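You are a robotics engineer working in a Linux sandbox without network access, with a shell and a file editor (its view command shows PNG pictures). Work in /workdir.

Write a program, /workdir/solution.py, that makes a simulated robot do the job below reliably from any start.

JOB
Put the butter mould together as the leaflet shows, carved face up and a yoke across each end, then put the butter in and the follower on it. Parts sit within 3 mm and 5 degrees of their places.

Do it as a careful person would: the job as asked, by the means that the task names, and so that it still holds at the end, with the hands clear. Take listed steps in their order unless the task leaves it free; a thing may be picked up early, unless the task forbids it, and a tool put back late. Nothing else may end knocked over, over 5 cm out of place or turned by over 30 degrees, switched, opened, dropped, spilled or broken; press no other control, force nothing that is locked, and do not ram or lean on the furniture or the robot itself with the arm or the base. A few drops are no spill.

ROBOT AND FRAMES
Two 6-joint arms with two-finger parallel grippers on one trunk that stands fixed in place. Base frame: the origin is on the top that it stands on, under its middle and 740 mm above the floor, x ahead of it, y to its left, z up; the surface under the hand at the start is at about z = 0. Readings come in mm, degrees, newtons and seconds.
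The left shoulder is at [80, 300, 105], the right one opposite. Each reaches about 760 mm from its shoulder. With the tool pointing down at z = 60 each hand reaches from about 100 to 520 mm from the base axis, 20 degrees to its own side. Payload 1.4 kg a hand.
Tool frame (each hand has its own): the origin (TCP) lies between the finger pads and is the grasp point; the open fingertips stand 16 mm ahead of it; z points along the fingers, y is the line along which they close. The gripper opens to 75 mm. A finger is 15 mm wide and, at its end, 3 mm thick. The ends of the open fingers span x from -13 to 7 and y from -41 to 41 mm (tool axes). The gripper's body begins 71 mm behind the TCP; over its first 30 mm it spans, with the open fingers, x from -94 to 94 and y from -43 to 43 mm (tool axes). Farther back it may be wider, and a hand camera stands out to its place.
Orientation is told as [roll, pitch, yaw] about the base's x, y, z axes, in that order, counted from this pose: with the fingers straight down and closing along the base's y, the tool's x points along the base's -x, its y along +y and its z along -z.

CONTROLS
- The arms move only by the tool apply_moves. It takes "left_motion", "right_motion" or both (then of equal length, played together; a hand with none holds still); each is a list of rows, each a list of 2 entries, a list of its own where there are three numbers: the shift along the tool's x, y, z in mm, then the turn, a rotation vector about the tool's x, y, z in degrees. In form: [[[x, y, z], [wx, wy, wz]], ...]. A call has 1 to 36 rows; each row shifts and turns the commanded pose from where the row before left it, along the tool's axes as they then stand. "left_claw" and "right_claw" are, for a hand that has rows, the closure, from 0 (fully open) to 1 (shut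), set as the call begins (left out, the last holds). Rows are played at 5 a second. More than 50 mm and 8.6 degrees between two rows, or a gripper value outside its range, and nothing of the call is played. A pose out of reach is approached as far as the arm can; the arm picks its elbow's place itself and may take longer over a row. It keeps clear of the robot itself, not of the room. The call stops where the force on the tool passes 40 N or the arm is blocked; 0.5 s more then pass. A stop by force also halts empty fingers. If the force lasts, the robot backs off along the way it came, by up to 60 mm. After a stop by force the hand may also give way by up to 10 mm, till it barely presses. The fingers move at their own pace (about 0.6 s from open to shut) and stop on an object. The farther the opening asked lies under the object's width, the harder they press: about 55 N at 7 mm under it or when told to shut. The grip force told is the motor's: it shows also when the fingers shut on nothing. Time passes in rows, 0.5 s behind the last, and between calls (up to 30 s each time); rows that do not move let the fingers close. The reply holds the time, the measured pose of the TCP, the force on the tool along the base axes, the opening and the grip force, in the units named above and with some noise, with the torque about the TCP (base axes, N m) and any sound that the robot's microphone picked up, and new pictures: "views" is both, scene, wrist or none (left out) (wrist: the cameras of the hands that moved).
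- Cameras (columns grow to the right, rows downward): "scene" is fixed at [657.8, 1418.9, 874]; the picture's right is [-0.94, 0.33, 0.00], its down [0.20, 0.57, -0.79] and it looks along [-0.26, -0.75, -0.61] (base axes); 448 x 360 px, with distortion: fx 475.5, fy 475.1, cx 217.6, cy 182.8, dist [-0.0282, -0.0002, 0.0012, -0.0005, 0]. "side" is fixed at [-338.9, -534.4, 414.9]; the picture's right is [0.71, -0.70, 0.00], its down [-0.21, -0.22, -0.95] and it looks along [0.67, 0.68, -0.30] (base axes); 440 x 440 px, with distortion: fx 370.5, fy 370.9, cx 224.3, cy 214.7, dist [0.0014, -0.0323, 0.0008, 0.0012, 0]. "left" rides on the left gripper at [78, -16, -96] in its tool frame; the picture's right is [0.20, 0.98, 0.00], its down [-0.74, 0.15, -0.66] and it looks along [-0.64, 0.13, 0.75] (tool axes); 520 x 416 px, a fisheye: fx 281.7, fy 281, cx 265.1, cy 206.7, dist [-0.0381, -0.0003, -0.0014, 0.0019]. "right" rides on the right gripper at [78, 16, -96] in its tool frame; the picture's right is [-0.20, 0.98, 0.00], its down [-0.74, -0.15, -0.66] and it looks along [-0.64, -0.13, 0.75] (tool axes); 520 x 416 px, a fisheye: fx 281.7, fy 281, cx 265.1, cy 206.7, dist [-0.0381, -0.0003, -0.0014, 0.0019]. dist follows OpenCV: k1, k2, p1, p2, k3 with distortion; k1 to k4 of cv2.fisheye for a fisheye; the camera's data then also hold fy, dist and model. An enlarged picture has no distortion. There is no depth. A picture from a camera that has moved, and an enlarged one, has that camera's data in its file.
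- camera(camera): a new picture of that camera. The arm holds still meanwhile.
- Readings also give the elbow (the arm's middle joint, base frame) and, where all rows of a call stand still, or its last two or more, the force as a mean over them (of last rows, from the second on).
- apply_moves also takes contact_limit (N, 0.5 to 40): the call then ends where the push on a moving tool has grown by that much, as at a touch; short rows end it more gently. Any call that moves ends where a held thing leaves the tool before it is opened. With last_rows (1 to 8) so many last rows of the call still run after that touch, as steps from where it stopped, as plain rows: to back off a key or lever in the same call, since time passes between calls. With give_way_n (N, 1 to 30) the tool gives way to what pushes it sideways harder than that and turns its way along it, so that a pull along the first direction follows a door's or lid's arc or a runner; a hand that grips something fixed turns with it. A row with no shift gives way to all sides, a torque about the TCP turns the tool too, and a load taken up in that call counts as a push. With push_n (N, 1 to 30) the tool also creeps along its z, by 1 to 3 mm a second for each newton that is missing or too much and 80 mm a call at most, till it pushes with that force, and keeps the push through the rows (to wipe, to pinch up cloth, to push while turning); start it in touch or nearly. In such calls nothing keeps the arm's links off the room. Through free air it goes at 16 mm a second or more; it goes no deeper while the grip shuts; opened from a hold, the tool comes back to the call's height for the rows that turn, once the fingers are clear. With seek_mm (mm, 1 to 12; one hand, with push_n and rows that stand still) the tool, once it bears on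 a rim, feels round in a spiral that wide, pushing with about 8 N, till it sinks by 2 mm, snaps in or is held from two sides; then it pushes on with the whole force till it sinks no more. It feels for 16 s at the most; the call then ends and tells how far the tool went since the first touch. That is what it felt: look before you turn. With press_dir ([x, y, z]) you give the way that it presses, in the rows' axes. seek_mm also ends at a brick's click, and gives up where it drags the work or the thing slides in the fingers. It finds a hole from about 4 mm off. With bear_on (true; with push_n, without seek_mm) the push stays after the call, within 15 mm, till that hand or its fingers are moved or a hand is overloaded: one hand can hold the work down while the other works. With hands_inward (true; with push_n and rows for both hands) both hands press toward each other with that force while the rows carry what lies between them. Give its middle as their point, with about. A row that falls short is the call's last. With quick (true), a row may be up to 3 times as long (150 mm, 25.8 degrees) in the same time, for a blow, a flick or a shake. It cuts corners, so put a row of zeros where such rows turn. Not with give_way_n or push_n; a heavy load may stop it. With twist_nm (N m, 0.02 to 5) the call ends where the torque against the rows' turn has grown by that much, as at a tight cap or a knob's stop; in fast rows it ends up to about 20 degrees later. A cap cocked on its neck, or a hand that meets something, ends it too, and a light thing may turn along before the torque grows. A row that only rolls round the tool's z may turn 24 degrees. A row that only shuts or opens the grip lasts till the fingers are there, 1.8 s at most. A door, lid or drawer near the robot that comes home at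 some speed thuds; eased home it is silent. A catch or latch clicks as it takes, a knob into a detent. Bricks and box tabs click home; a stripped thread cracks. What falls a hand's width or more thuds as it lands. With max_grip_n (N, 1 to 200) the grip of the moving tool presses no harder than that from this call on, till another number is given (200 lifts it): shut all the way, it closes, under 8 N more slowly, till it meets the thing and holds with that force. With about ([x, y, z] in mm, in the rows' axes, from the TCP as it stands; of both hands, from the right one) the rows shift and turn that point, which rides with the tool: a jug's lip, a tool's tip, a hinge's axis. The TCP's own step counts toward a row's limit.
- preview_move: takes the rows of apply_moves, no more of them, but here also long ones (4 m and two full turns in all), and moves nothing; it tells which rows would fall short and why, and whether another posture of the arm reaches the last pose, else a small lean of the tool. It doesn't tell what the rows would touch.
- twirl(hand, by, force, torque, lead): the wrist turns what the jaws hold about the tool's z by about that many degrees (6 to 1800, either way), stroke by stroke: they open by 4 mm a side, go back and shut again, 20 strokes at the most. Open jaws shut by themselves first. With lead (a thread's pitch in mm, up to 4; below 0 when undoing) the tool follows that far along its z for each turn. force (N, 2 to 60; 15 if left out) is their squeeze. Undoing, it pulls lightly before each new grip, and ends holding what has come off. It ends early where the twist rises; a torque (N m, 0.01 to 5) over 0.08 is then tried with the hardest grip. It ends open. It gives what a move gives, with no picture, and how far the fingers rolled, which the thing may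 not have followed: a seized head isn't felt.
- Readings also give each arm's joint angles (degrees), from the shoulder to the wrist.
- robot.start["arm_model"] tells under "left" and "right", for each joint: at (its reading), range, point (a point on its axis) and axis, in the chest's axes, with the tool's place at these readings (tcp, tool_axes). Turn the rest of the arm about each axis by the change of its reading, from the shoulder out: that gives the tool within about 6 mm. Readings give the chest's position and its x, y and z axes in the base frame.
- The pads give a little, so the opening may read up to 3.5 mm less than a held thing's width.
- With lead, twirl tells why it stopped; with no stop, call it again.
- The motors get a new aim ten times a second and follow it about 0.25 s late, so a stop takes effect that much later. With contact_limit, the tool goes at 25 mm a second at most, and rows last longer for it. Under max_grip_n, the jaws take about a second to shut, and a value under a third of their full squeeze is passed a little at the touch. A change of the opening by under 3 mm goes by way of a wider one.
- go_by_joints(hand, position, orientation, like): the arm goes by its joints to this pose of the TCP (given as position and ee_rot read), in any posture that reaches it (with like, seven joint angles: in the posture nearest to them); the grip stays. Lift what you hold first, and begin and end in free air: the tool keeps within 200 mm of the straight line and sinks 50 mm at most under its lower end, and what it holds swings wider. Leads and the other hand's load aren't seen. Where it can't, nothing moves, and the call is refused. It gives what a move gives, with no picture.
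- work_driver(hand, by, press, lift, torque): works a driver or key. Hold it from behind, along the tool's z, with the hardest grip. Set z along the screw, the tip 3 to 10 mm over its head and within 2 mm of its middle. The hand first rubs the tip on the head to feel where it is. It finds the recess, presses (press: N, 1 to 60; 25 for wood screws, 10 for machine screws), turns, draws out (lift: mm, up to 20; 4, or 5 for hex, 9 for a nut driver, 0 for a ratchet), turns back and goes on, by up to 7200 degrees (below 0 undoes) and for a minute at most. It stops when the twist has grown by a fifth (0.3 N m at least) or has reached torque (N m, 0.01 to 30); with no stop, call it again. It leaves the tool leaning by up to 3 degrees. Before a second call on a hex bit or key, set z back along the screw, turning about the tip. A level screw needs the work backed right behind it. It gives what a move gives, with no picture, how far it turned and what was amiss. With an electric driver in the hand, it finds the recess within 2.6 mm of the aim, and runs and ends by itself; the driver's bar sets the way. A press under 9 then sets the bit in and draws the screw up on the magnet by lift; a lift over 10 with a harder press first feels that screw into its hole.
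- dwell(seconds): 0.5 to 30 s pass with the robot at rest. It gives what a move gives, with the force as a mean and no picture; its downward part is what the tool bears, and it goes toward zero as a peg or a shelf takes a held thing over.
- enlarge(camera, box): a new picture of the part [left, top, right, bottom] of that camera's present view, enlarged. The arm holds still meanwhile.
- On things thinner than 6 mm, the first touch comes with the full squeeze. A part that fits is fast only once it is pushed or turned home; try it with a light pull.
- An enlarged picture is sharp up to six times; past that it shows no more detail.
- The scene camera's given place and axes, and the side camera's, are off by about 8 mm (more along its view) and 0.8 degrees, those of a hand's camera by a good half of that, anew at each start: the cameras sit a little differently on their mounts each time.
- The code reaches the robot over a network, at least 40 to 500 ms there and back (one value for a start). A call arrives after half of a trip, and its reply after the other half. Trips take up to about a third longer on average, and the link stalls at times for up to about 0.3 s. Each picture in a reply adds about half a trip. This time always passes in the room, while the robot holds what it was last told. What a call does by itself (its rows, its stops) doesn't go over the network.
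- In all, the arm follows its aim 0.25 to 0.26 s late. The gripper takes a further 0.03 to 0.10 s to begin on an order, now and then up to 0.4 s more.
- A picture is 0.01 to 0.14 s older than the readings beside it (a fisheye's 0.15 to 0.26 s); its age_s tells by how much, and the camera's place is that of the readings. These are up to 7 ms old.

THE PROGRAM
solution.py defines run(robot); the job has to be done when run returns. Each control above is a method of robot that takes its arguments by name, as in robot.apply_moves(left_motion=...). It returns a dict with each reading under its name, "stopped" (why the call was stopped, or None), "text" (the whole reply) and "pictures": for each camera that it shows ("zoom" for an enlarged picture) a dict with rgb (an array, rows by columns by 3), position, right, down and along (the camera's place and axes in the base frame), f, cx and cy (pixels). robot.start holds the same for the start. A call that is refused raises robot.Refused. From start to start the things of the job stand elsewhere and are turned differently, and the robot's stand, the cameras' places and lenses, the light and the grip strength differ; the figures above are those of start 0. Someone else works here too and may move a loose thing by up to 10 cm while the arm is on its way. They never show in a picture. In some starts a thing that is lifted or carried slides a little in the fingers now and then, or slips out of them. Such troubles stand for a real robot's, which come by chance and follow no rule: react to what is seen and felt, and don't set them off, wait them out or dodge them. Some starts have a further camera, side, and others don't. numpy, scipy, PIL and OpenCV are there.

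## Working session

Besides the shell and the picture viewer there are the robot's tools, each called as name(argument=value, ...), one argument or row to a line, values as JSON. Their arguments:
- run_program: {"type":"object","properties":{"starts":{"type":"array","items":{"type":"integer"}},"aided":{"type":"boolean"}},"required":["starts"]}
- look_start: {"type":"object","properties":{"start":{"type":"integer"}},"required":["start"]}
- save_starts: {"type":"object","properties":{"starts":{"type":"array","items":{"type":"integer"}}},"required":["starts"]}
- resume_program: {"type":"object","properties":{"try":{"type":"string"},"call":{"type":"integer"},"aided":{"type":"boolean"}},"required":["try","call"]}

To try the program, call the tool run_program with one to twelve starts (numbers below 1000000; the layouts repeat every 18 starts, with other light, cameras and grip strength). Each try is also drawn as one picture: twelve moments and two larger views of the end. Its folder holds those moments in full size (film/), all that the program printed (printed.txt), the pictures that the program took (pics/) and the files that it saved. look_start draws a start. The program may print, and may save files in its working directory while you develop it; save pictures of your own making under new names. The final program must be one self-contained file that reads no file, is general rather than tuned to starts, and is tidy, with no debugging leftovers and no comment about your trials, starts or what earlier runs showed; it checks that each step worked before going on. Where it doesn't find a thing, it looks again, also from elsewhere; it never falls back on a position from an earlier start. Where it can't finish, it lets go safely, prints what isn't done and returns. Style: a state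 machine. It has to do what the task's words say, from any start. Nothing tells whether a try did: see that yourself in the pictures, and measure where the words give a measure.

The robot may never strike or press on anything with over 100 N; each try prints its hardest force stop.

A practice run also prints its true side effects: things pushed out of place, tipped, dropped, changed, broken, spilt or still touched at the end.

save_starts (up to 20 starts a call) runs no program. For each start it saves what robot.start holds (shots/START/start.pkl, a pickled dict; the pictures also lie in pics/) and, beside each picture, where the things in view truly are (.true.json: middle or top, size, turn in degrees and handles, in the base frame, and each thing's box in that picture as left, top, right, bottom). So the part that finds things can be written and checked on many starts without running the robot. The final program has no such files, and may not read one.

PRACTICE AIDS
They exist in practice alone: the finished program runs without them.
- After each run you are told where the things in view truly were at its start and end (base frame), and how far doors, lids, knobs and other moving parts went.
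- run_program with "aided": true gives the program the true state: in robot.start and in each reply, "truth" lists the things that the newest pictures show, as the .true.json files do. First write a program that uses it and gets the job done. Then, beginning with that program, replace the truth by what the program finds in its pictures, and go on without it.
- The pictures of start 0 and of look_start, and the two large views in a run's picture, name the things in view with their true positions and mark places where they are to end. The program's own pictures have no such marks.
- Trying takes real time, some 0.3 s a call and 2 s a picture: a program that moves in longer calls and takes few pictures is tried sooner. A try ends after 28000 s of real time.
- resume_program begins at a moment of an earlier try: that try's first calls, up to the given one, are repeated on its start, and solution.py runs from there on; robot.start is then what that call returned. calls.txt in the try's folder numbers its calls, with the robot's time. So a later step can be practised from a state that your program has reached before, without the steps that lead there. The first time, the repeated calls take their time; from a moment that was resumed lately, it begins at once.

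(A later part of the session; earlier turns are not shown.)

```bash
cd /workdir; cat src/c_kinematics.py src/d_vision.py src/e_belief.py
```

```text
# ---------------------------------------------------------------- kinematics

DOWN = np.diag([-1.0, 1.0, -1.0])      # the tool's axes at roll = pitch = yaw = 0
JOINTS = [0, 1, 3, 4, 5, 6]            # the six of the seven listed joints that move


def tool_reading(reply, hand):
    angles = Rotation.from_euler("xyz", reply[hand + "_ee_rot"], degrees=True)
    return pose(reply[hand + "_position"], angles.as_matrix() @ DOWN)


class Kinematics:
    """One arm: a swivel, three parallel pitch joints, a wrist joint across them and a roll. Angles in degrees."""

    def __init__(self, start, hand):
        model = start["arm_model"][hand]
        at, self.limits, axis = (np.array(model[key], float)[JOINTS] for key in ("at", "range", "axis"))
        point = np.array(model["point"])[JOINTS] + start["chest position"]
        outward = np.cross(axis[1], Z)
        self.signs = np.sign([axis[0, 2], axis[4] @ outward, axis[5, 2]])
        self.foot = np.r_[point[0, :2], point[1, 2]]
        self.shoulder = (point[1] - point[0]) @ outward
        self.upper, self.fore = np.linalg.norm(point[2:4] - point[1:3], axis=1)
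        forearm = point[3] - point[2]
        self.crook = at[1] + at[2] - np.arctan2(forearm @ outward, forearm[2]) / DEG
        wrist = point[4] + axis[4] * ((point[5] - point[4]) @ axis[4])
        self.neck = np.linalg.norm(wrist - point[3])
        self.reach = np.array(model["tool_axes"]) @ (np.add(model["tcp"], start["chest position"]) - wrist)

    def chain(self, q):
        """The tool's pose, a point on each joint's axis, and the axes."""
        swivel = rot(Z * self.signs[0] * q[0] * DEG)
        links = [swivel @ rot(Y * a * DEG) for a in (q[1], q[1] + q[2] - self.crook, q[1] + q[2] + q[3] - 180)]
        across = links[2] @ rot(X * self.signs[1] * (q[4] - 90) * DEG)
        R = across @ rot(Z * self.signs[2] * q[5] * DEG) @ DOWN
        steps = [self.foot, swivel[:, 0] * self.shoulder, links[0][:, 2] * self.upper, links[1][:, 2] * self.fore,
                 links[2][:, 2] * -self.neck, np.zeros(3)]
        points = np.cumsum(steps, axis=0)
        axes = [Z * self.signs[0], *[swivel[:, 1]] * 3, links[2][:, 0] * self.signs[1], across[:, 2] * self.signs[2]]
        return pose(points[5] + R @ self.reach, R), points, np.array(axes)

    def tool(self, q):
        return self.chain(q)[0]

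    def jacobian(self, q):
        """The tool's twist for a degree of each joint."""
        T, points, axes = self.chain(q)
        return adjoint(inverse(T)) @ np.vstack([np.cross(points, axes).T, axes.T]) * DEG

    def solve(self, T, offsets=0):
        """Joint angles, less the offsets, for one pose or an array of them, and the degrees left to the nearest limit."""
        R = T[..., :3, :3]
        wrist = T[..., :3, 3] - R @ self.reach - self.foot
        swivel = np.arctan2(wrist[..., 1], wrist[..., 0])
        c, s = np.cos(swivel)[..., None], np.sin(swivel)[..., None]
        M = R @ DOWN
        first, second = c * M[..., 0, :] + s * M[..., 1, :], c * M[..., 1, :] - s * M[..., 0, :]
        pitch = np.arctan2(first[..., 2], M[..., 2, 2])
        across = -np.arcsin(np.clip(second[..., 2], -1, 1))
        roll = np.arctan2(second[..., 0], second[..., 1])
        out = np.hypot(wrist[..., 0], wrist[..., 1]) - self.shoulder + self.neck * np.sin(pitch)
        up = wrist[..., 2] + self.neck * np.cos(pitch)
        cosine = (out ** 2 + up ** 2 - self.upper ** 2 - self.fore ** 2) / (2 * self.upper * self.fore)
        bend = np.arccos(np.clip(cosine, -1, 1))
        lift = np.arctan2(out, up) - np.arctan2(self.fore * np.sin(bend), self.upper + self.fore * np.cos(bend))
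        elbow = bend / DEG + self.crook
        q = np.stack([self.signs[0] * swivel / DEG, lift / DEG, elbow, 180 + (pitch - lift) / DEG - elbow,
                      90 + self.signs[1] * across / DEG, self.signs[2] * roll / DEG], axis=-1) - offsets
        room = np.minimum(q - self.limits[:, 0], self.limits[:, 1] - q).min(-1)
        stretch = np.where(cosine < 1, (bend / DEG - 15) / 2, -100 * cosine)
        return q, np.minimum(room, stretch)


# ---------------------------------------------------------------- pictures

RANDOM = np.random.default_rng(0)


class Lens:
    """A hand's fisheye. Points are in the camera's axes: right, down, along."""

    def __init__(self, data):
        self.focal, self.centre = np.array([data["f"], data["fy"]]), np.array([data["cx"], data["cy"]])
        self.bend = np.r_[data["dist"][::-1], 1]
        self.size = data["rgb"].shape[1::-1]

    def project(self, points):
        off_axis = np.hypot(points[..., 0], points[..., 1]) + 1e-9
        angle = np.arctan2(off_axis, points[..., 2])
        scale = angle * np.polyval(self.bend, np.minimum(angle, 1.3) ** 2) / off_axis
        return points[..., :2] * scale[..., None] * self.focal + self.centre

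    def rays(self, pixels):
        offset = (pixels - self.centre) / self.focal
        angle = bent = np.linalg.norm(offset, axis=1)
        for _ in range(4):
            angle = bent / np.polyval(self.bend, angle ** 2)
        return np.column_stack([unit(offset) * np.sin(angle)[:, None], np.cos(angle)])

    def clear_view(self, solids):
        """For each pixel, how many pixels it lies from the rim of the picture and from these solids."""
        width, height = self.size[0] // 4, self.size[1] // 4
        pixels = np.mgrid[:width, :height].T.reshape(-1, 2) * 4 + 1.5
        free = (first_hits(solids, self.rays(pixels))[1] < 0) & (np.linalg.norm(pixels - self.centre, axis=1) < 278)
        free = cv2.resize(free.reshape(height, width).astype(np.uint8), self.size, interpolation=cv2.INTER_NEAREST)
        return cv2.distanceTransform(np.pad(free, 1), cv2.DIST_L2, 3)[1:-1, 1:-1]


def lookup(layer, pixels):
    """The layer's values at a two-dimensional array of pixels; zero outside."""
    return cv2.remap(layer, np.asarray(pixels, np.float32), None, cv2.INTER_LINEAR)


@dataclass
class Fit:
    pose: np.ndarray
    information: np.ndarray     # of a twist of that pose, from the edges alone
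    pull: np.ndarray            # what the edges still ask for at that pose
    quality: float              # the share of the visible creases that the picture shows


class Picture:
    """Fits solid models to the edges in one picture of a hand's camera."""

    def __init__(self, rgb, lens, clear):
        self.lens, self.clear = lens, clear
        self.image = cv2.GaussianBlur(rgb.astype(np.float32), (0, 0), 0.7)
        self.slopes = [cv2.Sobel(self.image, cv2.CV_32F, *order, ksize=3, scale=1 / 8) for order in ((1, 0), (0, 1))]
        soft = cv2.GaussianBlur(self.image, (0, 0), 0.8)
        self.darkness = 0.25 * np.log(110 / (soft.mean(2) + 10))
        warmth = (soft[..., 0] - soft[..., 2]) / (soft.sum(2) + 20)
        hue = np.log(soft + 6) @ np.float32([1, -2, 1])
        table = (warmth < -0.035) & (clear > 3)
        tint = [np.median(layer[table]) if table.sum() > 2000 else usual for layer, usual in ((warmth, -0.085), (hue, -0.07))]
        self.warmth, self.hue = warmth - tint[0] - 0.085, hue - tint[1]

    def at(self, layer, points):
        return lookup(layer, self.lens.project(points)[None])[0] if len(points) else np.zeros(0)

    def shows(self, points):
        return self.at(self.clear, points) > 3

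    def colour(self, shape, T, others):
        """Where the shape would be: the share of the picture that is warm, and its hue."""
        points = apply(T, shape.points[::3] - 4 * shape.normals[::3])
        points = points[self.shows(points)]
        points = points[first_hits([(shape, T), *others], unit(points))[1] == 0]
        return (np.mean(self.at(self.warmth, points) > 0), np.median(self.at(self.hue, points))) if len(points) > 5 else (0, 0)

    def _creases_in_view(self, shape, T, others, most):
        """Pixels on visible creases, their normals, how a twist moves them, and on which side the background lies."""
        points = apply(T, shape.points)
        chosen = RANDOM.permutation(np.flatnonzero(self.shows(points)))[:2 * most]
        solids = [(shape, T), *others]
        chosen = chosen[first_hits(solids, unit(points[chosen]))[0] > np.linalg.norm(points[chosen], axis=1) - 0.6][:most]
        points = points[chosen]
        pixels = self.lens.project(points)
        along = unit(self.lens.project(points + 0.1 * shape.tangents[chosen] @ T[:3, :3].T) - pixels)
        normals = along[:, ::-1] * (-1, 1)
        shifts = np.einsum("kij,ij->ik", self.lens.project(points + 0.01 * T[:3, :3].T[:, None]) - pixels, normals) * 100
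        behind, ahead = (first_hits(solids, self.lens.rays(pixels + step * normals))[1] < 0 for step in (-1.5, 1.5))
        return pixels, normals, np.hstack([shifts, np.cross(shape.points[chosen], shifts)]), 1 * behind - 1 * ahead

    def _edges_across(self, pixels, normals, outline, offsets, cue):
        """Along each normal: the edge strength, and how well an edge there would suit. The cue is high on the thing."""
        across, along = normals[:, None], normals[:, None, ::-1] * (-1, 1)
        line = pixels[:, None] + across * offsets[:, None]
        slope = np.stack([sum(lookup(s, line + step * along) for step in (-1.5, 0, 1.5)) / 3 for s in self.slopes], -1)
        strength, aslant = (np.linalg.norm((slope * way[:, :, None]).sum(3), axis=2) for way in (across, along))
        contrast = np.maximum(strength - aslant, 0) / (lookup(self.image, line).mean(2) + 30)
        rise = (lookup(cue, line + 2.5 * across) - lookup(cue, line - 2.5 * across)) * outline[:, None]
        suits = np.where(outline[:, None], np.clip(rise / 0.12, 0, 1), 0.6 * np.clip(lookup(cue, line) / 0.05, 0, 1))
        return strength, suits * contrast ** 2 / (contrast ** 2 + 0.04 ** 2)

    def _search(self, shape, T, covariance, others, cue):
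        """The best pose within the covariance, by rounds of ever narrower random draws."""
        pixels, normals, J, outline = self._creases_in_view(shape, T, others, 250)
        if len(pixels) < 20:
            return T
        reach = int(min(70, 3 * np.sqrt(((J @ covariance) * J).sum(1).max()) + 3))
        suits = self._edges_across(pixels, normals, outline, np.arange(-reach, reach + 1.0), cue)[1]
        mean, scatter, stiffness = np.zeros(6), covariance, np.linalg.inv(covariance)
        for _ in range(9):
            blur = 0.35 * np.sqrt(((J @ scatter) * J).sum(1).mean())
            if blur < 0.15:
                break
            layer = cv2.GaussianBlur(maximum_filter1d(suits, 2 * int(blur / 2) + 1, axis=1), (0, 1), max(0.7 * blur, 0.4))
            draws = RANDOM.multivariate_normal(mean, scatter, 1200, check_valid="ignore")
            columns = np.clip(np.rint(draws @ J.T) + reach, 0, 2 * reach).astype(int)
            score = 100 * layer[np.arange(len(J)), columns].mean(1) - 0.25 * ((draws @ stiffness) * draws).sum(1)
            best = draws[np.argsort(-score)[:50]]
            mean, scatter = best.mean(0), 1.2 * np.cov(best.T) + 0.1 * scatter
        return T @ from_twist(mean)

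    def fit(self, shape, expected, covariance, others=(), dark=False):
        """The pose of a wooden, yellow or dark thing near the expected one; None if too little of it is in view."""
        cue = self.darkness if dark else self.warmth
        T = self._search(shape, expected, covariance, others, cue)
        T = self._search(shape, T, covariance / 9, others, cue)
        stiffness, offsets = np.linalg.inv(covariance), np.arange(-6, 6.1, 0.5)
        for width in (2.5, 1.5, 1.0):
            pixels, normals, J, outline = self._creases_in_view(shape, T, others, 500)
            if len(pixels) < 20:
                return None
            strength, suits = self._edges_across(pixels, normals, outline, offsets, cue)
            before, at, after = strength[:, :-2], strength[:, 1:-1], strength[:, 2:]
            peaks = ((at > before) & (at >= after)) * suits[:, 1:-1]
            places = offsets[1:-1] + 0.5 * np.clip(0.5 * (before - after) / (before - 2 * at + after - 1e-6), -0.5, 0.5)
            step, drift, rows = np.zeros(6), to_twist(inverse(expected) @ T), np.arange(len(J))
            for _ in range(5):
                weights = peaks * np.exp(-0.5 * ((places - (J @ step)[:, None]) / width) ** 2)
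                best = weights.argmax(1)
                weight, found = weights[rows, best], places[rows, best]
                information, pull = (J.T * weight) @ J / 2, J.T @ (weight * found) / 2
                step = np.linalg.solve(information + stiffness, pull - stiffness @ drift)
            T = T @ from_twist(step)
        share = 2 / (2 + len(J) / 30)       # the points of one edge err together
        return Fit(T, share * information, share * (pull - information @ step), (weight > 0.2).mean())


class Overhead:
    """A picture cast onto the table plane: 1 on warm things, 0 on the blue table, a half where it tells nothing."""

    CELL, HALF = 2, 260

    def __init__(self, picture, camera, explained):
        self.camera, self.eye = camera, camera[:3, 3]
        self.places = (np.mgrid[:2 * self.HALF, :2 * self.HALF].T - self.HALF) * self.CELL + self.eye[:2]
        pixels = picture.lens.project(apply(inverse(camera), np.pad(self.places, ((0, 0), (0, 0), (0, 1)))))
        warmth = lookup(picture.warmth, pixels)
        self.seen = lookup(picture.clear, pixels) > 2
        self.table = self.seen & (warmth < -0.045)
        top = np.zeros(self.seen.shape, np.uint8)
        blue = cv2.findNonZero(cv2.erode(self.table.astype(np.uint8), np.ones((9, 9))))
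        if blue is not None:
            cv2.fillConvexPoly(top, cv2.convexHull(blue), 1)
        self.top = top > 0
        telling = self.seen & (cv2.dilate(top, np.ones((25, 25))) > 0) & (lookup(picture.lens.clear_view(explained), pixels) > 0)
        self.layer = cv2.GaussianBlur(np.where(telling, np.clip((warmth + 0.035) / 0.1, 0, 1), 0.5), (0, 0), 0.7)

    def _under(self, spots, points):
        """The layer behind each point of a thing set down at each (x, y, yaw)."""
        x, y, yaw = spots.astype(np.float32).T[:, :, None]
        stretch = np.float32(self.eye[2] / (self.eye[2] - points[:, 2]) / self.CELL)
        u, v = np.float32(points[:, :2].T)
        column = (x - np.float32(self.eye[0]) + np.cos(yaw) * u - np.sin(yaw) * v) * stretch
        row = (y - np.float32(self.eye[1]) + np.sin(yaw) * u + np.cos(yaw) * v) * stretch
        return self.layer[tuple(np.clip(i + self.HALF + 0.5, 0, 2 * self.HALF - 1).astype(np.int32) for i in (row, column))]

    def spot(self, shape):
        """Poses, standing on the table, in which the shape's outline suits the picture; the best first."""
        creases = shape.creases[RANDOM.permutation(len(shape.creases))[:160]]
        inner, outer = (creases[:, 0] + step * creases[:, 2] for step in (-4, 5))
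        near = cv2.dilate((self.layer > 0.8).astype(np.uint8), np.ones((21, 21)))[::2, ::2] > 0
        near &= self.top[::2, ::2]
        places = (self.places[::2, ::2][near] - self.eye[:2]) * (1 - shape.middle[2] / self.eye[2]) + self.eye[:2]
        spots = np.column_stack([np.repeat(places, 48, axis=0), RANDOM.uniform(0, 2 * np.pi, 48 * len(places))])
        for count, least in ((3, 0.6), (14, 0.75)):
            spots = spots[self._under(spots, inner[:count]).mean(1) > least]
        spots = spots[RANDOM.permutation(len(spots))[:20000]]
        for jitter in (3, 1.5, 0):
            score = 1.5 * self._under(spots, inner).mean(1) - self._under(spots, outer).mean(1)
            spots = spots[np.argsort(-score)[:300]]
            spots = spots[np.sort(np.unique(np.round(spots / (12, 12, 0.3)), axis=0, return_index=True)[1])][:40]
            if jitter:
                spots = np.repeat(spots, 40, axis=0)
                spots += RANDOM.normal(0, jitter, spots.shape) * (1, 1, 1.5 / shape.radius)
        rated = []
        for x, y, yaw in spots[:25]:
            T, here = flat(x, y, 0, yaw / DEG), np.array([[x, y, yaw]])
            beside = outer[first_hits([(shape, pose(-self.eye) @ T)], unit(apply(T, outer) - self.eye))[1] < 0]
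            covered, free = self._under(here, inner).mean(), 1 - self._under(here, beside).sum() / max(len(beside), 1)
            if covered > 0.8 and free > 0.68:
                rated.append((covered + free, T))
        return [T for _, T in sorted(rated, key=lambda entry: -entry[0])]


class Tabletop:
    """Where the bare table has been seen, and how near the pale leaflet stands behind the work."""

    XS, YS, BACK = np.arange(100, 660, 10), np.arange(-800, 1000, 15), 490

    def __init__(self):
        self.cells = box(self.XS, self.YS, (0,))
        self.votes = np.full(len(self.cells), -1e-9)
        self.limit = np.full(len(self.YS), self.BACK)

    def learn(self, picture, camera, explained):
        points = apply(inverse(camera), self.cells)
        weight = picture.shows(points) * (300 / np.linalg.norm(points, axis=1)) ** 4
        warmth, hidden = picture.at(picture.warmth, points), first_hits(explained, unit(points))[1] >= 0
        pale = (np.abs(warmth) < 0.04) & (picture.at(picture.darkness, points) < 0)
        self.votes += weight * (0.001 + ~hidden * (1.0 * (warmth < -0.045) - pale))
        blocked = (self.votes.reshape(len(self.XS), -1) < 0) & (self.XS[:, None] >= self.BACK)
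        blocked = np.vstack([blocked[:-1] & blocked[1:], np.ones(len(self.YS), bool)])
        self.limit = -maximum_filter1d(5 - self.XS[blocked.argmax(0)], 5)

    def bare(self, place, radius):
        return (self.votes[np.linalg.norm(self.cells - place, axis=1) < radius] > 0.05).all()

    def gap(self, points):
        """The room in front of the leaflet, which leans back."""
        return (np.interp(points[:, 1], self.YS, self.limit) + 0.3 * points[:, 2] - points[:, 0]).min() - 8


# ---------------------------------------------------------------- what is believed

class Frame:
    """A pose within a parent frame, or within the base frame. Its error is a twist in the parent's axes."""

    parent = local = span = None

    def lineage(self):
        return (self.parent.lineage() if self.parent else []) + [self]

    def pose(self):
        return self.parent.pose() @ self.local if self.parent else self.local

    def basis(self):
        """What its error does to it, as a twist in its own axes."""
        return adjoint(inverse(self.local))

    def nudge(self, error):
        self.local = self.local @ from_twist(self.basis() @ error)


class Linkage(Frame):
    """The tool as the joints carry it. Its error is how far each joint stands from its reading."""

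    def __init__(self, kinematics):
        self.kinematics, self.readings, self.offsets = kinematics, np.zeros(6), np.zeros(6)

    def basis(self):
        return self.kinematics.jacobian(self.readings + self.offsets)

    def nudge(self, error):
        self.offsets = self.offsets + error
        self.local = self.kinematics.tool(self.readings + self.offsets)


class Belief:
    """An iterated Kalman filter over a tree of frames: it calibrates the arms while it locates the things."""

    def __init__(self):
        self.frames, self.covariance = [], np.zeros((0, 0))
        self.ground = Frame()
        self.place(self.ground, None, np.eye(4), np.zeros((6, 6)))

    def place(self, frame, parent, local, covariance):
        """Sets a frame anew and forgets what was known of it."""
        if frame.span is None:
            frame.span = slice(len(self.covariance), len(self.covariance) + 6)
            self.frames.append(frame)
            self.covariance = np.pad(self.covariance, (0, 6))
        frame.parent, frame.local = parent, local
        self.loosen(frame, covariance, keep=0)

    def loosen(self, frame, covariance, keep=1):
        """Adds doubt, given in the frame's own axes or, for a linkage, by its joints."""
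        carry = np.eye(6) if isinstance(frame, Linkage) else adjoint(frame.local)
        self.covariance[frame.span] *= keep
        self.covariance[:, frame.span] *= keep
        self.covariance[frame.span, frame.span] += carry @ covariance @ carry.T

    def _relation(self, frame, viewer):
        J = np.zeros((6, len(self.covariance)))
        for sign, end in ((1, frame), (-1, viewer)):
            for link in end.lineage():
                J[:, link.span] += sign * adjoint(link.pose()) @ link.basis()
        return inverse(viewer.pose()) @ frame.pose(), adjoint(inverse(frame.pose())) @ J

    def expect(self, frame, viewer):
        """The frame's pose in the viewer's axes, and its covariance."""
        T, J = self._relation(frame, viewer)
        return T, J @ self.covariance @ J.T

    def surprise(self, frame, viewer, fit, noise):
        """By how many deviations the fit lies off what was expected."""
        T, covariance = self.expect(frame, viewer)
        error = to_twist(inverse(fit.pose) @ T)
        return np.sqrt(error @ np.linalg.solve(np.eye(6) + fit.information @ (covariance + noise), fit.information @ error))

    def fuse(self, frame, viewer, fit, noise):
        damping = np.linalg.inv(np.eye(6) + fit.information @ noise)
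        information, pull = damping @ fit.information, damping @ fit.pull
        total = np.zeros(len(self.covariance))
        for _ in range(3):
            T, J = self._relation(frame, viewer)
            shared = self.covariance @ J.T
            gain = shared @ np.linalg.inv(np.eye(6) + information @ J @ shared)
            step = gain @ (pull - information @ (to_twist(inverse(fit.pose) @ T) - J @ total)) - total
            for each in self.frames:
                each.nudge(step[each.span])
            total += step
        self.covariance -= gain @ information @ shared.T
        self.covariance = (self.covariance + self.covariance.T) / 2
```

```bash
cd /workdir; cat src/f_arm.py src/g_scene.py
```

```text
# ---------------------------------------------------------------- an arm

JOINT_DOUBT = np.array([0.5, 0.6, 0.9, 2.3, 2.3, 2.5])     # degrees between a joint and its reading
WOBBLE = spread(1.0, 0.22)      # what steady offsets leave unexplained of the tool's pose
FRICTION = np.array([0.17, 0.28, 0.3, 0.45, 0.5, 0.55])    # degrees by which a moving joint trails its command
WIDEST = 75


class Setback(Exception):
    """A step did not go as planned."""


def surface_points(shape, spacing):
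    """Points over a shape's surface, about so far apart."""
    lattice = box(*(np.linspace(a, b, int((b - a) / spacing) + 2) for a, b in zip(shape.low, shape.high)))
    depth = shape.distance(lattice)
    return np.vstack([lattice[(depth > -spacing / 2) & (depth < 0.01)], shape.points[::int(spacing / 3)], shape.corners])


FINGER_POINTS = surface_points(FINGERS[1], 7)
BODY_POINTS = np.vstack([surface_points(PALM, 18), surface_points(CAMERA_CASE, 18)])


def finger_points(opening):
    finger = FINGER_POINTS + (0, opening / 2, 0)
    return np.vstack([finger, finger * (1, -1, 1)])


def hand_points(opening):
    return np.vstack([finger_points(opening), BODY_POINTS])


def hub(joints):
    """The posture with the same swivel and roll in which the hand is high up and drawn in."""
    return joints * (1, 0, 0, 0, 0, 1) + (0, -8, 78, 72, 90, 0)


class Arm:
    """Moves one arm through joint readings, and keeps its frames in the belief up to date."""

    def __init__(self, robot, belief, hand):
        self.robot, self.belief, self.hand = robot, belief, hand
        self.kinematics = Kinematics(robot.start, hand)
        self.foot, self.linkage, self.tool, self.camera = Frame(), Linkage(self.kinematics), Frame(), Frame()
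        self.command = self.reading = tool_reading(robot.start, hand)
        self.held, self.calibrated = None, False
        self.landmarks = 0      # how often its camera has measured a large thing
        self.shot = robot.start["pictures"][hand]
        self.lens = Lens(self.shot)
        axes = Rotation.from_matrix(np.column_stack([self.shot[way] for way in ("right", "down", "along")]))
        belief.place(self.foot, None, np.eye(4), spread(20, 0.5))
        belief.place(self.linkage, self.foot, self.reading, np.diag(JOINT_DOUBT ** 2))
        belief.place(self.tool, self.linkage, np.eye(4), WOBBLE)
        belief.place(self.camera, self.tool, inverse(self.reading) @ pose(self.shot["position"], axes.as_matrix()), spread(5, 0.45))
        self.note(robot.start)
        belief.fuse(self.linkage, belief.ground, Fit(self.reading, spread(1, 0), np.zeros(6), 1), spread([2, 2, 3], 0))

    @property
    def joints(self):
        return self.linkage.readings

    def note(self, reply):
        reading = tool_reading(reply, self.hand)
        moved = to_twist(inverse(self.reading) @ reading)
        keep = np.exp(-np.linalg.norm(moved * (1, 1, 1, 200, 200, 200)) / 250)
        self.belief.loosen(self.tool, (1 - keep ** 2) * WOBBLE, keep)
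        self.tool.local = from_twist(keep * to_twist(self.tool.local))
        self.reading, self.opening = reading, reply[self.hand + "_grip_width"]
        self.linkage.readings = self.kinematics.solve(reading)[0]
        self.linkage.nudge(0)
        self.shot = (reply.get("pictures") or {}).get(self.hand)

    def solve(self, T):
        """The joint readings at which the tool truly stands at T, and the room left to the limits."""
        return self.kinematics.solve(inverse(self.foot.local) @ T @ inverse(self.tool.local), self.linkage.offsets)

    def tool_at(self, joints):
        return self.foot.local @ self.kinematics.tool(joints + self.linkage.offsets) @ self.tool.local

    def steps(self, waypoints, pace):
        """Poses to command along straight lines between the joint waypoints, at most pace mm apart."""
        poses = []
        for a, b in zip(waypoints, waypoints[1:]):
            probes = [self.kinematics.tool(q) for q in np.linspace(a, b, 7)]
            moves = np.array([to_twist(inverse(A) @ B) for A, B in zip(probes, probes[1:])]) * 6
            shift, swing = np.linalg.norm(moves[:, :3], axis=1).max(), np.linalg.norm(moves[:, 3:], axis=1).max()
            count = int(np.ceil(max(shift / pace, swing / DEG / min(pace / 4, 7.5), 1e-9)))
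            poses += [self.kinematics.tool(q) for q in np.linspace(a, b, count + 1)[1:]]
        return poses

    @staticmethod
    def rows(poses):
        twists = [to_twist(inverse(A) @ B) for A, B in zip(poses, poses[1:])]
        return [[twist[:3].tolist(), (twist[3:] / DEG).tolist()] for twist in twists]

    def may_stand_at(self, T):
        """Asks the robot whether the hand would keep clear of its body all round this pose."""
        now, goal = self.kinematics.solve(self.command)[0], self.solve(T)[0]
        path = np.vstack([np.linspace(a, b, 7)[1:] for a, b in ((now, hub(now)), (hub(now), hub(goal)), (hub(goal), goal))])
        poses = [self.command, *map(self.kinematics.tool, path)]
        poses += [pose(3 * way) @ poses[-1] for way in (X, Y, -X, -Y)]
        reply = self.robot.preview_move(**{self.hand + "_motion": self.rows(poses)})
        return not re.search(rf"\b(?:{'|'.join(map(str, range(len(path), len(poses))))})\b", reply["text"].split("(")[0])

    def play(self, poses, opening=None, look=False, **options):
        """Commands the poses, one a row. Raises a Setback where the arm is stopped or falls short."""
        if opening is not None:
            options[self.hand + "_claw"] = float(np.clip(1 - opening / WIDEST, 0, 1))
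        poses = list(poses) or [self.command]
        poses += poses[-1:] * (2 if look else 0)
        for first in range(0, len(poses), 36):
            part = poses[first:first + 36]
            options[self.hand + "_motion"] = self.rows([self.command] + part)
            reply = self.robot.apply_moves(views="wrist" if look and first + 36 >= len(poses) else "none", **options)
            self.command = part[-1]
            self.note(reply)
            trouble = reply["stopped"] or next((key for key in reply if "out of reach" in key), None)
            if trouble:
                self.command = self.reading
                raise Setback(f"the {self.hand} arm was stopped: {trouble}")

    def travel(self, waypoints, pace=40, **options):
        """Goes through free air. A command that has come to lie far from the reading is set back onto it."""
        self.play(self.steps([self.kinematics.solve(self.command)[0], *waypoints], pace), **options)
        lead = to_twist(inverse(self.reading) @ self.command)
        if np.linalg.norm(lead[:3]) > 7 or np.linalg.norm(lead[3:]) > 3 * DEG:
            self.command = self.reading

    def glide(self, targets, pace=8, **options):
        """Leads the tool along straight lines through the poses, each joint commanded ahead by its friction."""
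        joints, here, poses = self.joints, self.tool.pose(), []
        lead = np.clip(self.kinematics.solve(self.command)[0] - joints, -FRICTION, FRICTION)
        for target in targets:
            twist = to_twist(inverse(here) @ target)
            count = 1 + int(max(np.linalg.norm(twist[:3]), 2 * np.linalg.norm(twist[3:]) / DEG) / pace)
            for share in np.linspace(0, 1, count + 1)[1:]:
                following, room = self.solve(here @ from_twist(share * twist))
                if room < -3:
                    raise Setback(f"the {self.hand} arm cannot reach that far")
                lead, joints = np.clip(lead + 3 * (following - joints), -FRICTION, FRICTION), following
                poses.append(self.kinematics.tool(np.clip(joints + lead, *(self.kinematics.limits + (0.3, -0.3)).T)))
            here = target
        self.play(poses, **options)

    def settle(self, T, **options):
        """Comes to rest at the pose by a dying tremor, which leaves no joint stuck short of its command."""
        patterns = np.array(list(itertools.product((1, -1), repeat=6))) * FRICTION
        calmest = patterns[np.linalg.norm(patterns @ self.kinematics.jacobian(self.joints).T * (1, 1, 2, 90, 90, 90), axis=1).argmin()]
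        tremor = np.outer(np.linspace(3.4, 0.7, 12) * (-1) ** np.arange(12), calmest)
        joints = np.clip(self.solve(T)[0] + np.pad(tremor, ((0, 2), (0, 0))), *(self.kinematics.limits + (0.3, -0.3)).T)
        self.play([*self.steps([self.kinematics.solve(self.command)[0], joints[0]], 15), *map(self.kinematics.tool, joints[1:])], **options)
        self.command = self.command @ from_twist(0.7 * to_twist(inverse(self.command) @ self.reading))

    def grip(self, opening, squeeze=200):
        self.play([self.command] * 3, opening, max_grip_n=squeeze)

    def clasps(self, part):
        return abs(self.opening - part.kind.width + 1.5) < 3.5

    def load(self):
        """Points on the hand and on what it holds, in the tool's axes."""
        held = [apply(self.held.local, np.vstack([self.held.shape.corners, self.held.shape.points[::12]]))] if self.held else []
        return np.vstack([hand_points(self.opening), *held])

    def picture(self):
        """The picture from where the arm stands. The fingers in it tell where the camera sits."""
        if self.shot is None:
            self.note(self.robot.camera(camera=self.hand))
        if not self.calibrated and self.opening > 60:
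            expected, covariance = self.belief.expect(self.tool, self.camera)
            roots = Shape.of(box((-94, 9), (-70, 70), (-101, -42)))
            picture = Picture(self.shot["rgb"], self.lens, self.lens.clear_view([(roots, expected)]))
            fit = picture.fit(Shape.joined(finger_solids(self.opening)), expected, covariance, dark=True)
            if fit and fit.quality > 0.6:
                self.belief.fuse(self.tool, self.camera, fit, spread(0.4, 0.5))
                self.calibrated = True
        return Picture(self.shot["rgb"], self.lens, self.clear_view(self.opening))

    def clear_view(self, opening):
        tool = inverse(self.camera.local)
        return self.lens.clear_view([(shape, tool @ T) for shape, T in [*finger_solids(opening), (PALM, np.eye(4))]])


# ---------------------------------------------------------------- the scene

FIT_NOISE = spread(0.25, 0.12)
FLAT_ON_TOP = spread([0.6, 0.6, 0.3], [0.3, 0.3, 0.5])      # a part in its holder or on its seat
NUDGED = spread([1.5, 1.5, 0], [0, 0, 0.8])                 # a thing on the table after it was touched
SHIFTED = spread([9, 9, 0], [0, 0, 6])                      # one that has been pushed
ASTRAY = spread(4, 4)                                       # a part that has missed its seat
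SLID = spread([4, 0.5, 4], [1, 6, 1])                       # a part that has slid between the pads
GRIPPED = spread([0.5, 2, 0.5], [2, 0.5, 2])                # one on which they have just closed


class Thing(Frame):
    def __init__(self, kind):
        self.kind, self.shape = kind, kind.shape
        self.lost = True        # its place is not known, or it is no longer there
        self.seat = None        # the number of the seat that it has been put on


class Scene:
    """Finds the things in the hands' pictures and keeps track of them."""

    def __init__(self, robot):
        self.belief, self.table = Belief(), Tabletop()
        self.arms = [Arm(robot, self.belief, hand) for hand in HANDS]
        self.base = Thing(BASE)
        self.things = [self.base]
        for kind in (SIDE_HOLDER, END_HOLDER):
            holder = Thing(kind)
            self.things.append(holder)
            for place in kind.rack[1]:
                self.things.append(Thing(kind.rack[0]))
                self.things[-1].lost = False
                self.belief.place(self.things[-1], holder, place, FLAT_ON_TOP)
        self.things += [Thing(kind) for kind in (PRINT, FOLLOWER, BUTTER, YOKE, YOKE)]

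    def known(self, thing):
        return not any(getattr(link, "lost", False) for link in thing.lineage())

    def riders(self, thing):
        return [other for other in self.things if other.parent is thing and not other.lost]

    def bulk(self, thing):
        """Its shape with all that stands in it."""
        return Shape.joined([(thing.shape, np.eye(4))] + [(rider.shape, rider.local) for rider in self.riders(thing)])

    def solids(self, viewer=np.eye(4), without=()):
        return [(thing.shape, inverse(viewer) @ thing.pose()) for thing in self.things if self.known(thing) and thing not in without]

    def track(self, picture, arm, thing):
        """Refines the pose of a thing with its riders. False if it is not there; None if it is out of view."""
        shape, group = self.bulk(thing), [thing, *self.riders(thing)]
        others = self.solids(arm.camera.pose(), group)
        expected, covariance = self.belief.expect(thing, arm.camera)
        points = apply(expected, shape.points[::5])
        hidden = first_hits(others, unit(points))[0] < np.linalg.norm(points, axis=1) - 15
        in_view = np.mean(picture.shows(points) & ~hidden)
        doubt, distance = np.sqrt(np.trace(covariance[:3, :3])), np.linalg.norm(expected[:3, 3])
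        if in_view < np.interp(doubt, (4, 12), (0.15, 0.6)) or distance > 300 + 2.5 * shape.radius:
            return None
        leeway = SLID if thing is arm.held else ASTRAY if thing.parent else SHIFTED
        covariance = 1.5 * covariance + spread(0.7, 0.3)
        fit = picture.fit(shape, expected, covariance, others)
        if fit is None:
            return None
        if fit.quality < 0.8:
            second = picture.fit(shape, expected, covariance + leeway + spread(2, 0), others)
            if second and second.quality > max(fit.quality + 0.08, 0.6):
                fit = second
        if fit.quality < 0.5 or picture.colour(shape, fit.pose, others)[0] < 0.6:
            return False if in_view > 0.5 else None
        noise = FIT_NOISE * (3 if len(group) > 1 else 1)
        for frame, doubt in ((thing, leeway), (arm.linkage, np.diag(JOINT_DOUBT ** 2) / 4)):
            if self.belief.surprise(thing, arm.camera, fit, noise) > 3.5:
                self.belief.loosen(frame, doubt)
        self.belief.fuse(thing, arm.camera, fit, noise)
        arm.landmarks += thing.kind in (BASE, SIDE_HOLDER) and in_view > 0.3
        return True

    def detect(self, picture, arm, thing, overhead):
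        """Looks for a lost thing anywhere on the table in this picture."""
        shape, camera = self.bulk(thing), arm.camera.pose()
        lying = spread([8, 8, 5], [7, 7, 6]) if thing.kind is BUTTER else spread([8, 8, 0.3], [0.2, 0.2, 6])
        viewing = self.belief.expect(self.belief.ground, arm.camera)[1]
        others, fits = self.solids(camera), []
        for T in overhead.spot(shape)[:3]:
            warm, hue = picture.colour(shape, inverse(camera) @ T, others)
            if warm > 0.8 and thing.kind.hues[0] < hue < thing.kind.hues[1]:
                carry = adjoint(inverse(T))
                fit = picture.fit(shape, inverse(camera) @ T, lying + carry @ viewing @ carry.T, others)
                if fit and fit.quality > 0.62:
                    fits.append((fit, T))
        if fits:
            fit, T = max(fits, key=lambda entry: entry[0].quality)
            seen = camera @ fit.pose
            self.belief.place(thing, None, flat(*seen[:2, 3], 0, yaw_of(seen)), lying + spread([40, 40, 0], [0, 0, 10]))
            self.belief.fuse(thing, arm.camera, fit, 3 * FIT_NOISE)
            thing.lost = False
        return bool(fits)

    def attach(self, thing, parent, doubt):
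        """From now on the thing moves with this parent."""
        self.belief.place(thing, parent, inverse(parent.pose()) @ thing.pose() if parent else thing.pose(), doubt)

    def study(self, arm, *focus):
        """Tracks what stands on the table, what is held and what is in focus, and looks for what is lost. Gives what it saw."""
        picture = arm.picture()
        standing = [thing for thing in self.things if thing.parent is None and not thing.lost]
        seen = []
        for thing in dict.fromkeys(filter(None, [*standing, arm.held, *focus])):
            found = self.known(thing) and self.track(picture, arm, thing)
            if found:
                seen.append(thing)
            elif found is False and thing in standing:
                thing.lost = True
        overhead = None
        for thing in self.things:
            if thing.lost:
                overhead = overhead or Overhead(picture, arm.camera.pose(), self.solids(arm.camera.pose()))
                if self.detect(picture, arm, thing, overhead):
                    overhead = None
                    seen.append(thing)
        self.table.learn(picture, arm.camera.pose(), self.solids(arm.camera.pose()))
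        return seen
```

```bash
cd /workdir; cat src/h_plan.py src/i_search.py
```

```text
# ---------------------------------------------------------------- planning

CRUISE = 108        # hand and load travel above this height, over all that stands on the table
HOVER = 9           # how far a part waits above the mould before it goes in
MAST = np.array([20, 0, 500])
DETOUR = 14         # the cost of setting a part down on the way to take it anew


def gap_to(solids, points):
    gap = 50.0
    for shape, T in solids:
        local = (points - T[:3, 3]) @ T[:3, :3]
        local = local[np.all((local > shape.low - gap) & (local < shape.high + gap), axis=1)]
        if len(local):
            gap = min(gap, shape.distance(local).min())
    return gap


def gap_to_post(top, radius, points):
    return np.linalg.norm(np.column_stack([points[:, :2] - top[:2], np.maximum(points[:, 2] - top[2], 0)]), axis=1).min() - radius


def open_for(kind):
    return min(kind.width + 26, WIDEST)


@dataclass
class Plan:
    arm: Arm
    part: Thing
    grip: np.ndarray        # the tool in the part's axes
    seat: int               # None where the part is only set down on the table
    goal: np.ndarray        # the part on the base, or on the table
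    cost: float


class Planner:
    """Finds grips and ways that keep clear of the things, the leaflet and the robot's stand."""

    def __init__(self, scene):
        self.scene = scene
        self.failures = []      # plans that have not worked
        self.answers = {}       # what the robot has told about poses close to its body

    def stand_gap(self, points):
        return min(gap_to_post(MAST, 45, points),
                   *(gap_to_post(arm.kinematics.foot + 25 * Z, 58, points) for arm in self.scene.arms))

    def body_gap(self, arm, joints, load):
        """A cautious guess of the room between the stand and the arm with its load, given in the tool's axes."""
        links = arm.kinematics.chain(joints)[1]
        limbs = np.linspace(links[1:4], links[2:5], 6).reshape(-1, 3)
        return min(self.stand_gap(apply(arm.tool_at(joints), load)), gap_to_post(MAST, 75, limbs))

    def crowding(self, arm, T, opening, solids, least):
        """A cost of the hand standing at this pose; infinite where it has less than the least room."""
        hand = hand_points(opening)
        points = apply(T, hand)
        gap = min(gap_to(solids, points), points[:, 2].min(), self.scene.table.gap(points),
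                  self.stand_gap(apply(T, finger_points(opening))))
        tight = 15 - self.body_gap(arm, arm.solve(T)[0], hand)
        if gap < least or tight > 55:
            return np.inf
        key = arm, T.round(1).tobytes()
        if tight > 0 and key not in self.answers:
            self.answers[key] = arm.may_stand_at(T)
        return max(least + 4 - gap, 0) / 2 + max(tight, 0) / 20 if self.answers.get(key, True) else np.inf

    @staticmethod
    def aloft(arm, joints, load):
        """The posture above this one from which the arm can travel. The fingers lean outward where they have to."""
        for _ in range(40):
            T = arm.tool_at(joints)
            missing = CRUISE + 6 - apply(T, load)[:, 2].min()
            if missing < 0.5:
                break
            higher, room = arm.solve(raised(T, min(missing, 10)))
            if room < 4:
                higher, room = arm.solve(pose(T[:3, 3], rot(-3 * DEG * arm.kinematics.chain(joints)[2][1]) @ T[:3, :3]))
            joints = higher if room > min(arm.solve(T)[1], 4) - 0.1 else joints - (0, 1.5, 0, 0, 0, 0)
        return joints

    def way(self, arm, goal, load):
        """Joint waypoints from where the arm stands up, across and down to the goal; None if there is no clear way."""
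        ends = np.array([self.aloft(arm, joints, load) for joints in (arm.joints, goal)])

        def gaps(joints):
            T = arm.tool_at(joints)
            points = apply(T, load)
            return np.array([points[:, 2].min() - CRUISE + 10, 5 * arm.solve(T)[1], self.scene.table.gap(points),
                             self.body_gap(arm, joints, load)])

        least = np.minimum(6, np.minimum(*map(gaps, ends)) - 2)
        hubs = hub(ends)
        detours = [[], *[[ends.mean(0) + share * (hubs - ends).mean(0)] for share in (0.3, 0.6, 1)], (ends + hubs) / 2, hubs]
        tight = []
        for detour in detours:
            path = [ends[0], *detour, ends[1]]
            spare = np.min([gaps(joints) for a, b in zip(path, path[1:])
                            for joints in np.linspace(a, b, 3 + int(np.abs(b - a).max() / 8))[1:]], axis=0) - least
            if spare.min() > 0:
                return [*path, goal]
            if spare[:3].min() > -4 and spare[3] > -30:
                tight.append((spare[3], [*path, goal]))
        return max(tight, key=lambda entry: entry[0])[1] if tight else None

    @staticmethod
    def grips(kind):
        """Tool poses in the part's axes, leaning about the line along which the fingers close, and their costs."""
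        choices = list(itertools.product(kind.holds, kind.headings, range(-56, 57, 7)))
        poses = [flat(x, 0, z, heading) @ turn(Y, lean) @ pose(rotation=DOWN) @ pose((0, 0, -PAD)) for (x, z), heading, lean in choices]
        return np.array(poses), np.array([(lean / 22) ** 2 + (x / 26) ** 2 + abs(np.sin(heading * DEG)) / 2
                                          for (x, _), heading, lean in choices])

    @staticmethod
    def strain(arm, tools, height, lenient=False):
        """A cost of going from these poses up by the height; infinite beyond the arm's reach."""
        room = np.minimum(arm.solve(tools)[1], arm.solve(raised(tools, height))[1])
        return np.where(room > (-1 if lenient else 1.5), (np.maximum(14 - room, 0) / 5) ** 2, np.inf)

    def seats_for(self, kind):
        taken = [thing.seat for thing in self.scene.things if thing.kind is kind]
        return [(seat, goal) for seat, goals in enumerate(kind.seats) if seat not in taken for goal in goals]

    def best(self, part, start, goals, arms):
        """The cheapest plan that takes the part to one of the (seat, goal) pairs, if any. Without a start it is in the hand."""
        kind, held = part.kind, start is None
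        grips, costs = (inverse(part.local)[None], np.zeros(1)) if held else self.grips(kind)
        others, options = self.scene.solids(without=[part]), []
        for arm in arms:
            taking = costs if held else costs + self.strain(arm, start @ grips, 32)
            for failed in self.failures:
                taking = taking + 3 * (failed.arm is arm and failed.part is part) * (np.abs(grips - failed.grip)[:, :3, :3].max((1, 2)) < 0.2)
            for seat, goal in goals:
                end = goal if seat is None else raised(self.scene.base.pose() @ goal, kind.drop)
                total = taking + self.strain(arm, end @ grips, 32 if seat is None else kind.leads[0].rim - kind.drop + HOVER, held)
                options += [(Plan(arm, part, grips[i], seat, goal, total[i]), end) for i in np.flatnonzero(total < np.inf)]
        best, least = None, np.inf
        for plan, end in sorted(options, key=lambda option: option[0].cost)[:200]:
            if plan.cost < least:
                plan.cost += self.crowding(plan.arm, end @ plan.grip, kind.width, others, -1.5 if held else 0.8)
            if plan.cost < least and not held:
                plan.cost += self.crowding(plan.arm, start @ plan.grip, open_for(kind), [*others, (part.shape, start)], 3)
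            if plan.cost < least:
                best, least = plan, plan.cost
        return best

    def free_spots(self, part):
        """Poses on the bare table for the part, the nearest to its way to the mould first."""
        scene = self.scene
        others, middle = scene.solids(without=[part]), (part.pose()[:2, 3] + scene.base.pose()[:2, 3]) / 2
        spots = [flat(*place, 0, RANDOM.uniform(0, 360)) for place in RANDOM.uniform((150, -450), (440, 600), (400, 2))]
        spots.sort(key=lambda spot: np.linalg.norm(spot[:2, 3] - middle))
        return (spot for spot in spots if self.stand_gap(spot[None, :3, 3]) > 130 and scene.table.bare(spot[:3, 3], 45)
                and gap_to(others, apply(spot, part.shape.points[::4])) > 28)

    def to_table(self, arm):
        """A plan that sets down what the arm holds."""
        plans = (self.best(arm.held, None, [(None, spot)], [arm]) for spot in self.free_spots(arm.held))
        return min(itertools.islice(filter(None, plans), 3), key=lambda plan: plan.cost, default=None)

    def by_way_of_table(self, part):
        """A plan that sets the part down on a free spot from which it can be taken to a seat."""
        options = []
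        for spot in itertools.islice(self.free_spots(part), 30):
            onward = self.best(part, spot, self.seats_for(part.kind), self.scene.arms)
            plan = onward and self.best(part, part.pose(), [(None, spot)], self.scene.arms)
            if plan:
                plan.cost += onward.cost + DETOUR
                options.append(plan)
            if len(options) == 4:
                break
        return min(options, key=lambda plan: plan.cost, default=None)

    def choose(self, parts):
        """The plan to follow next for one or two parts of a kind, with an eye to the one that is left."""
        goals = self.seats_for(parts[0].kind)
        plans = [self.best(part, part.pose(), [goal for goal in goals if goal[0] == seat], self.scene.arms)
                 for part in parts for seat in {seat for seat, _ in goals}]
        plans = [plan for plan in plans if plan]

        def outlook(plan):
            rest = [other.cost for other in plans if other.part is not plan.part and other.seat != plan.seat]
            return 1.01 * plan.cost + min(rest + [2 * DETOUR])

        plan = min(plans, key=outlook, default=None)
        if plan is None or plan.cost > 1.5 * DETOUR:
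            plans = [plan, *map(self.by_way_of_table, parts)]
            plan = min(filter(None, plans), key=lambda plan: plan.cost, default=None)
        return plan


# ---------------------------------------------------------------- searching

NARROW = 8      # the opening at which the fingers hide least


class Lookout:
    """Picks the viewpoints that show most of the places where a lost thing may be."""

    def __init__(self, scene, planner):
        self.scene, self.planner = scene, planner
        self.cells = box(np.arange(20, 600, 40), np.arange(-660, 900, 40), (15,))
        distance = np.min([np.linalg.norm(self.cells[:, :2] - arm.kinematics.foot[:2], axis=1) for arm in scene.arms], axis=0)
        self.likely = ((distance > 90) * np.interp(distance, (520, 680), (1, 0)) * np.interp(self.cells[:, 0], (20, 140), (0.3, 1))
                       * np.interp(self.cells[:, 1], (-560, -400), (0.3, 1)))
        self.begin()

    def begin(self):
        self.interest = self.likely.copy()

    def suspect(self, place):
        """Starts afresh, around the place where a thing was last."""
        self.interest = 0.05 * self.likely + np.exp(-0.5 * (np.linalg.norm(self.cells[:, :2] - place[:2], axis=1) / 80) ** 2)

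    def _viewpoints(self, arm, count=9000):
        foot, hand = arm.kinematics.foot, arm.load() if arm.held else hand_points(NARROW)
        bearing, radius = RANDOM.uniform(-100, 100, count) * DEG, RANDOM.uniform(200, 480, count)
        tools = np.tile(np.eye(4), (count, 1, 1))
        tools[:, :3, 3] = np.column_stack([foot[0] + radius * np.cos(bearing), foot[1] + radius * np.sin(bearing), RANDOM.uniform(130, 330, count)])
        tools[:, :3, :3] = rot(RANDOM.normal(0, 0.45, (count, 3)) * (1, 1, 0)) @ rot(np.outer(RANDOM.uniform(-np.pi, np.pi, count), Z)) @ DOWN
        joints, room = arm.solve(tools)
        x, y, z = (tools[:, :3] @ np.pad(hand[ConvexHull(hand).vertices], ((0, 0), (0, 1)), constant_values=1).T).transpose(1, 0, 2)
        good = ((room > 6) & (z.min(1) > CRUISE + 15) & ((x - 0.3 * z).max(1) < Tabletop.BACK - 40) & ((y * np.sign(foot[1])).min(1) > -120)
                & (np.hypot(x - foot[0], y - foot[1]).min(1) > 110) & (np.hypot(x - MAST[0], y - MAST[1]).min(1) > 130))
        return joints[good], tools[good] @ arm.camera.local

    def _sight(self, arm, cameras):
        """How well each camera would show a thing on each cell, from 0 to 1."""
        points = (self.cells - cameras[:, None, :3, 3]) @ cameras[:, :3, :3]
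        distance = np.linalg.norm(points, axis=2)
        margin = lookup(arm.clear_view(NARROW), arm.lens.project(points)) * distance / arm.lens.focal[0]
        steepness = cameras[:, 2, 3, None] / distance
        return np.minimum(margin / 70, 1) ** 2 * np.interp(distance, (450, 600), (1, 0)) * np.interp(steepness, (0.5, 0.7), (0, 1))

    def next_view(self, arms, active):
        """An arm and its way to a viewpoint; None if there is none."""
        options = []
        for arm in arms:
            joints, cameras = self._viewpoints(arm)
            sight = self._sight(arm, cameras)
            worth = sight @ self.interest / (1 + np.abs(joints - arm.joints).max(1) / 250) * (1 if arm is active else 0.5)
            options += [(worth[i], arm, joints[i], sight[i]) for i in np.argsort(-worth)[:15]]
        for _, arm, joints, sight in sorted(options, key=lambda option: -option[0]):
            way = self.planner.way(arm, joints, arm.load())
            if way:
                self.interest *= 1 - 0.85 * sight
                return arm, way
        return None
```

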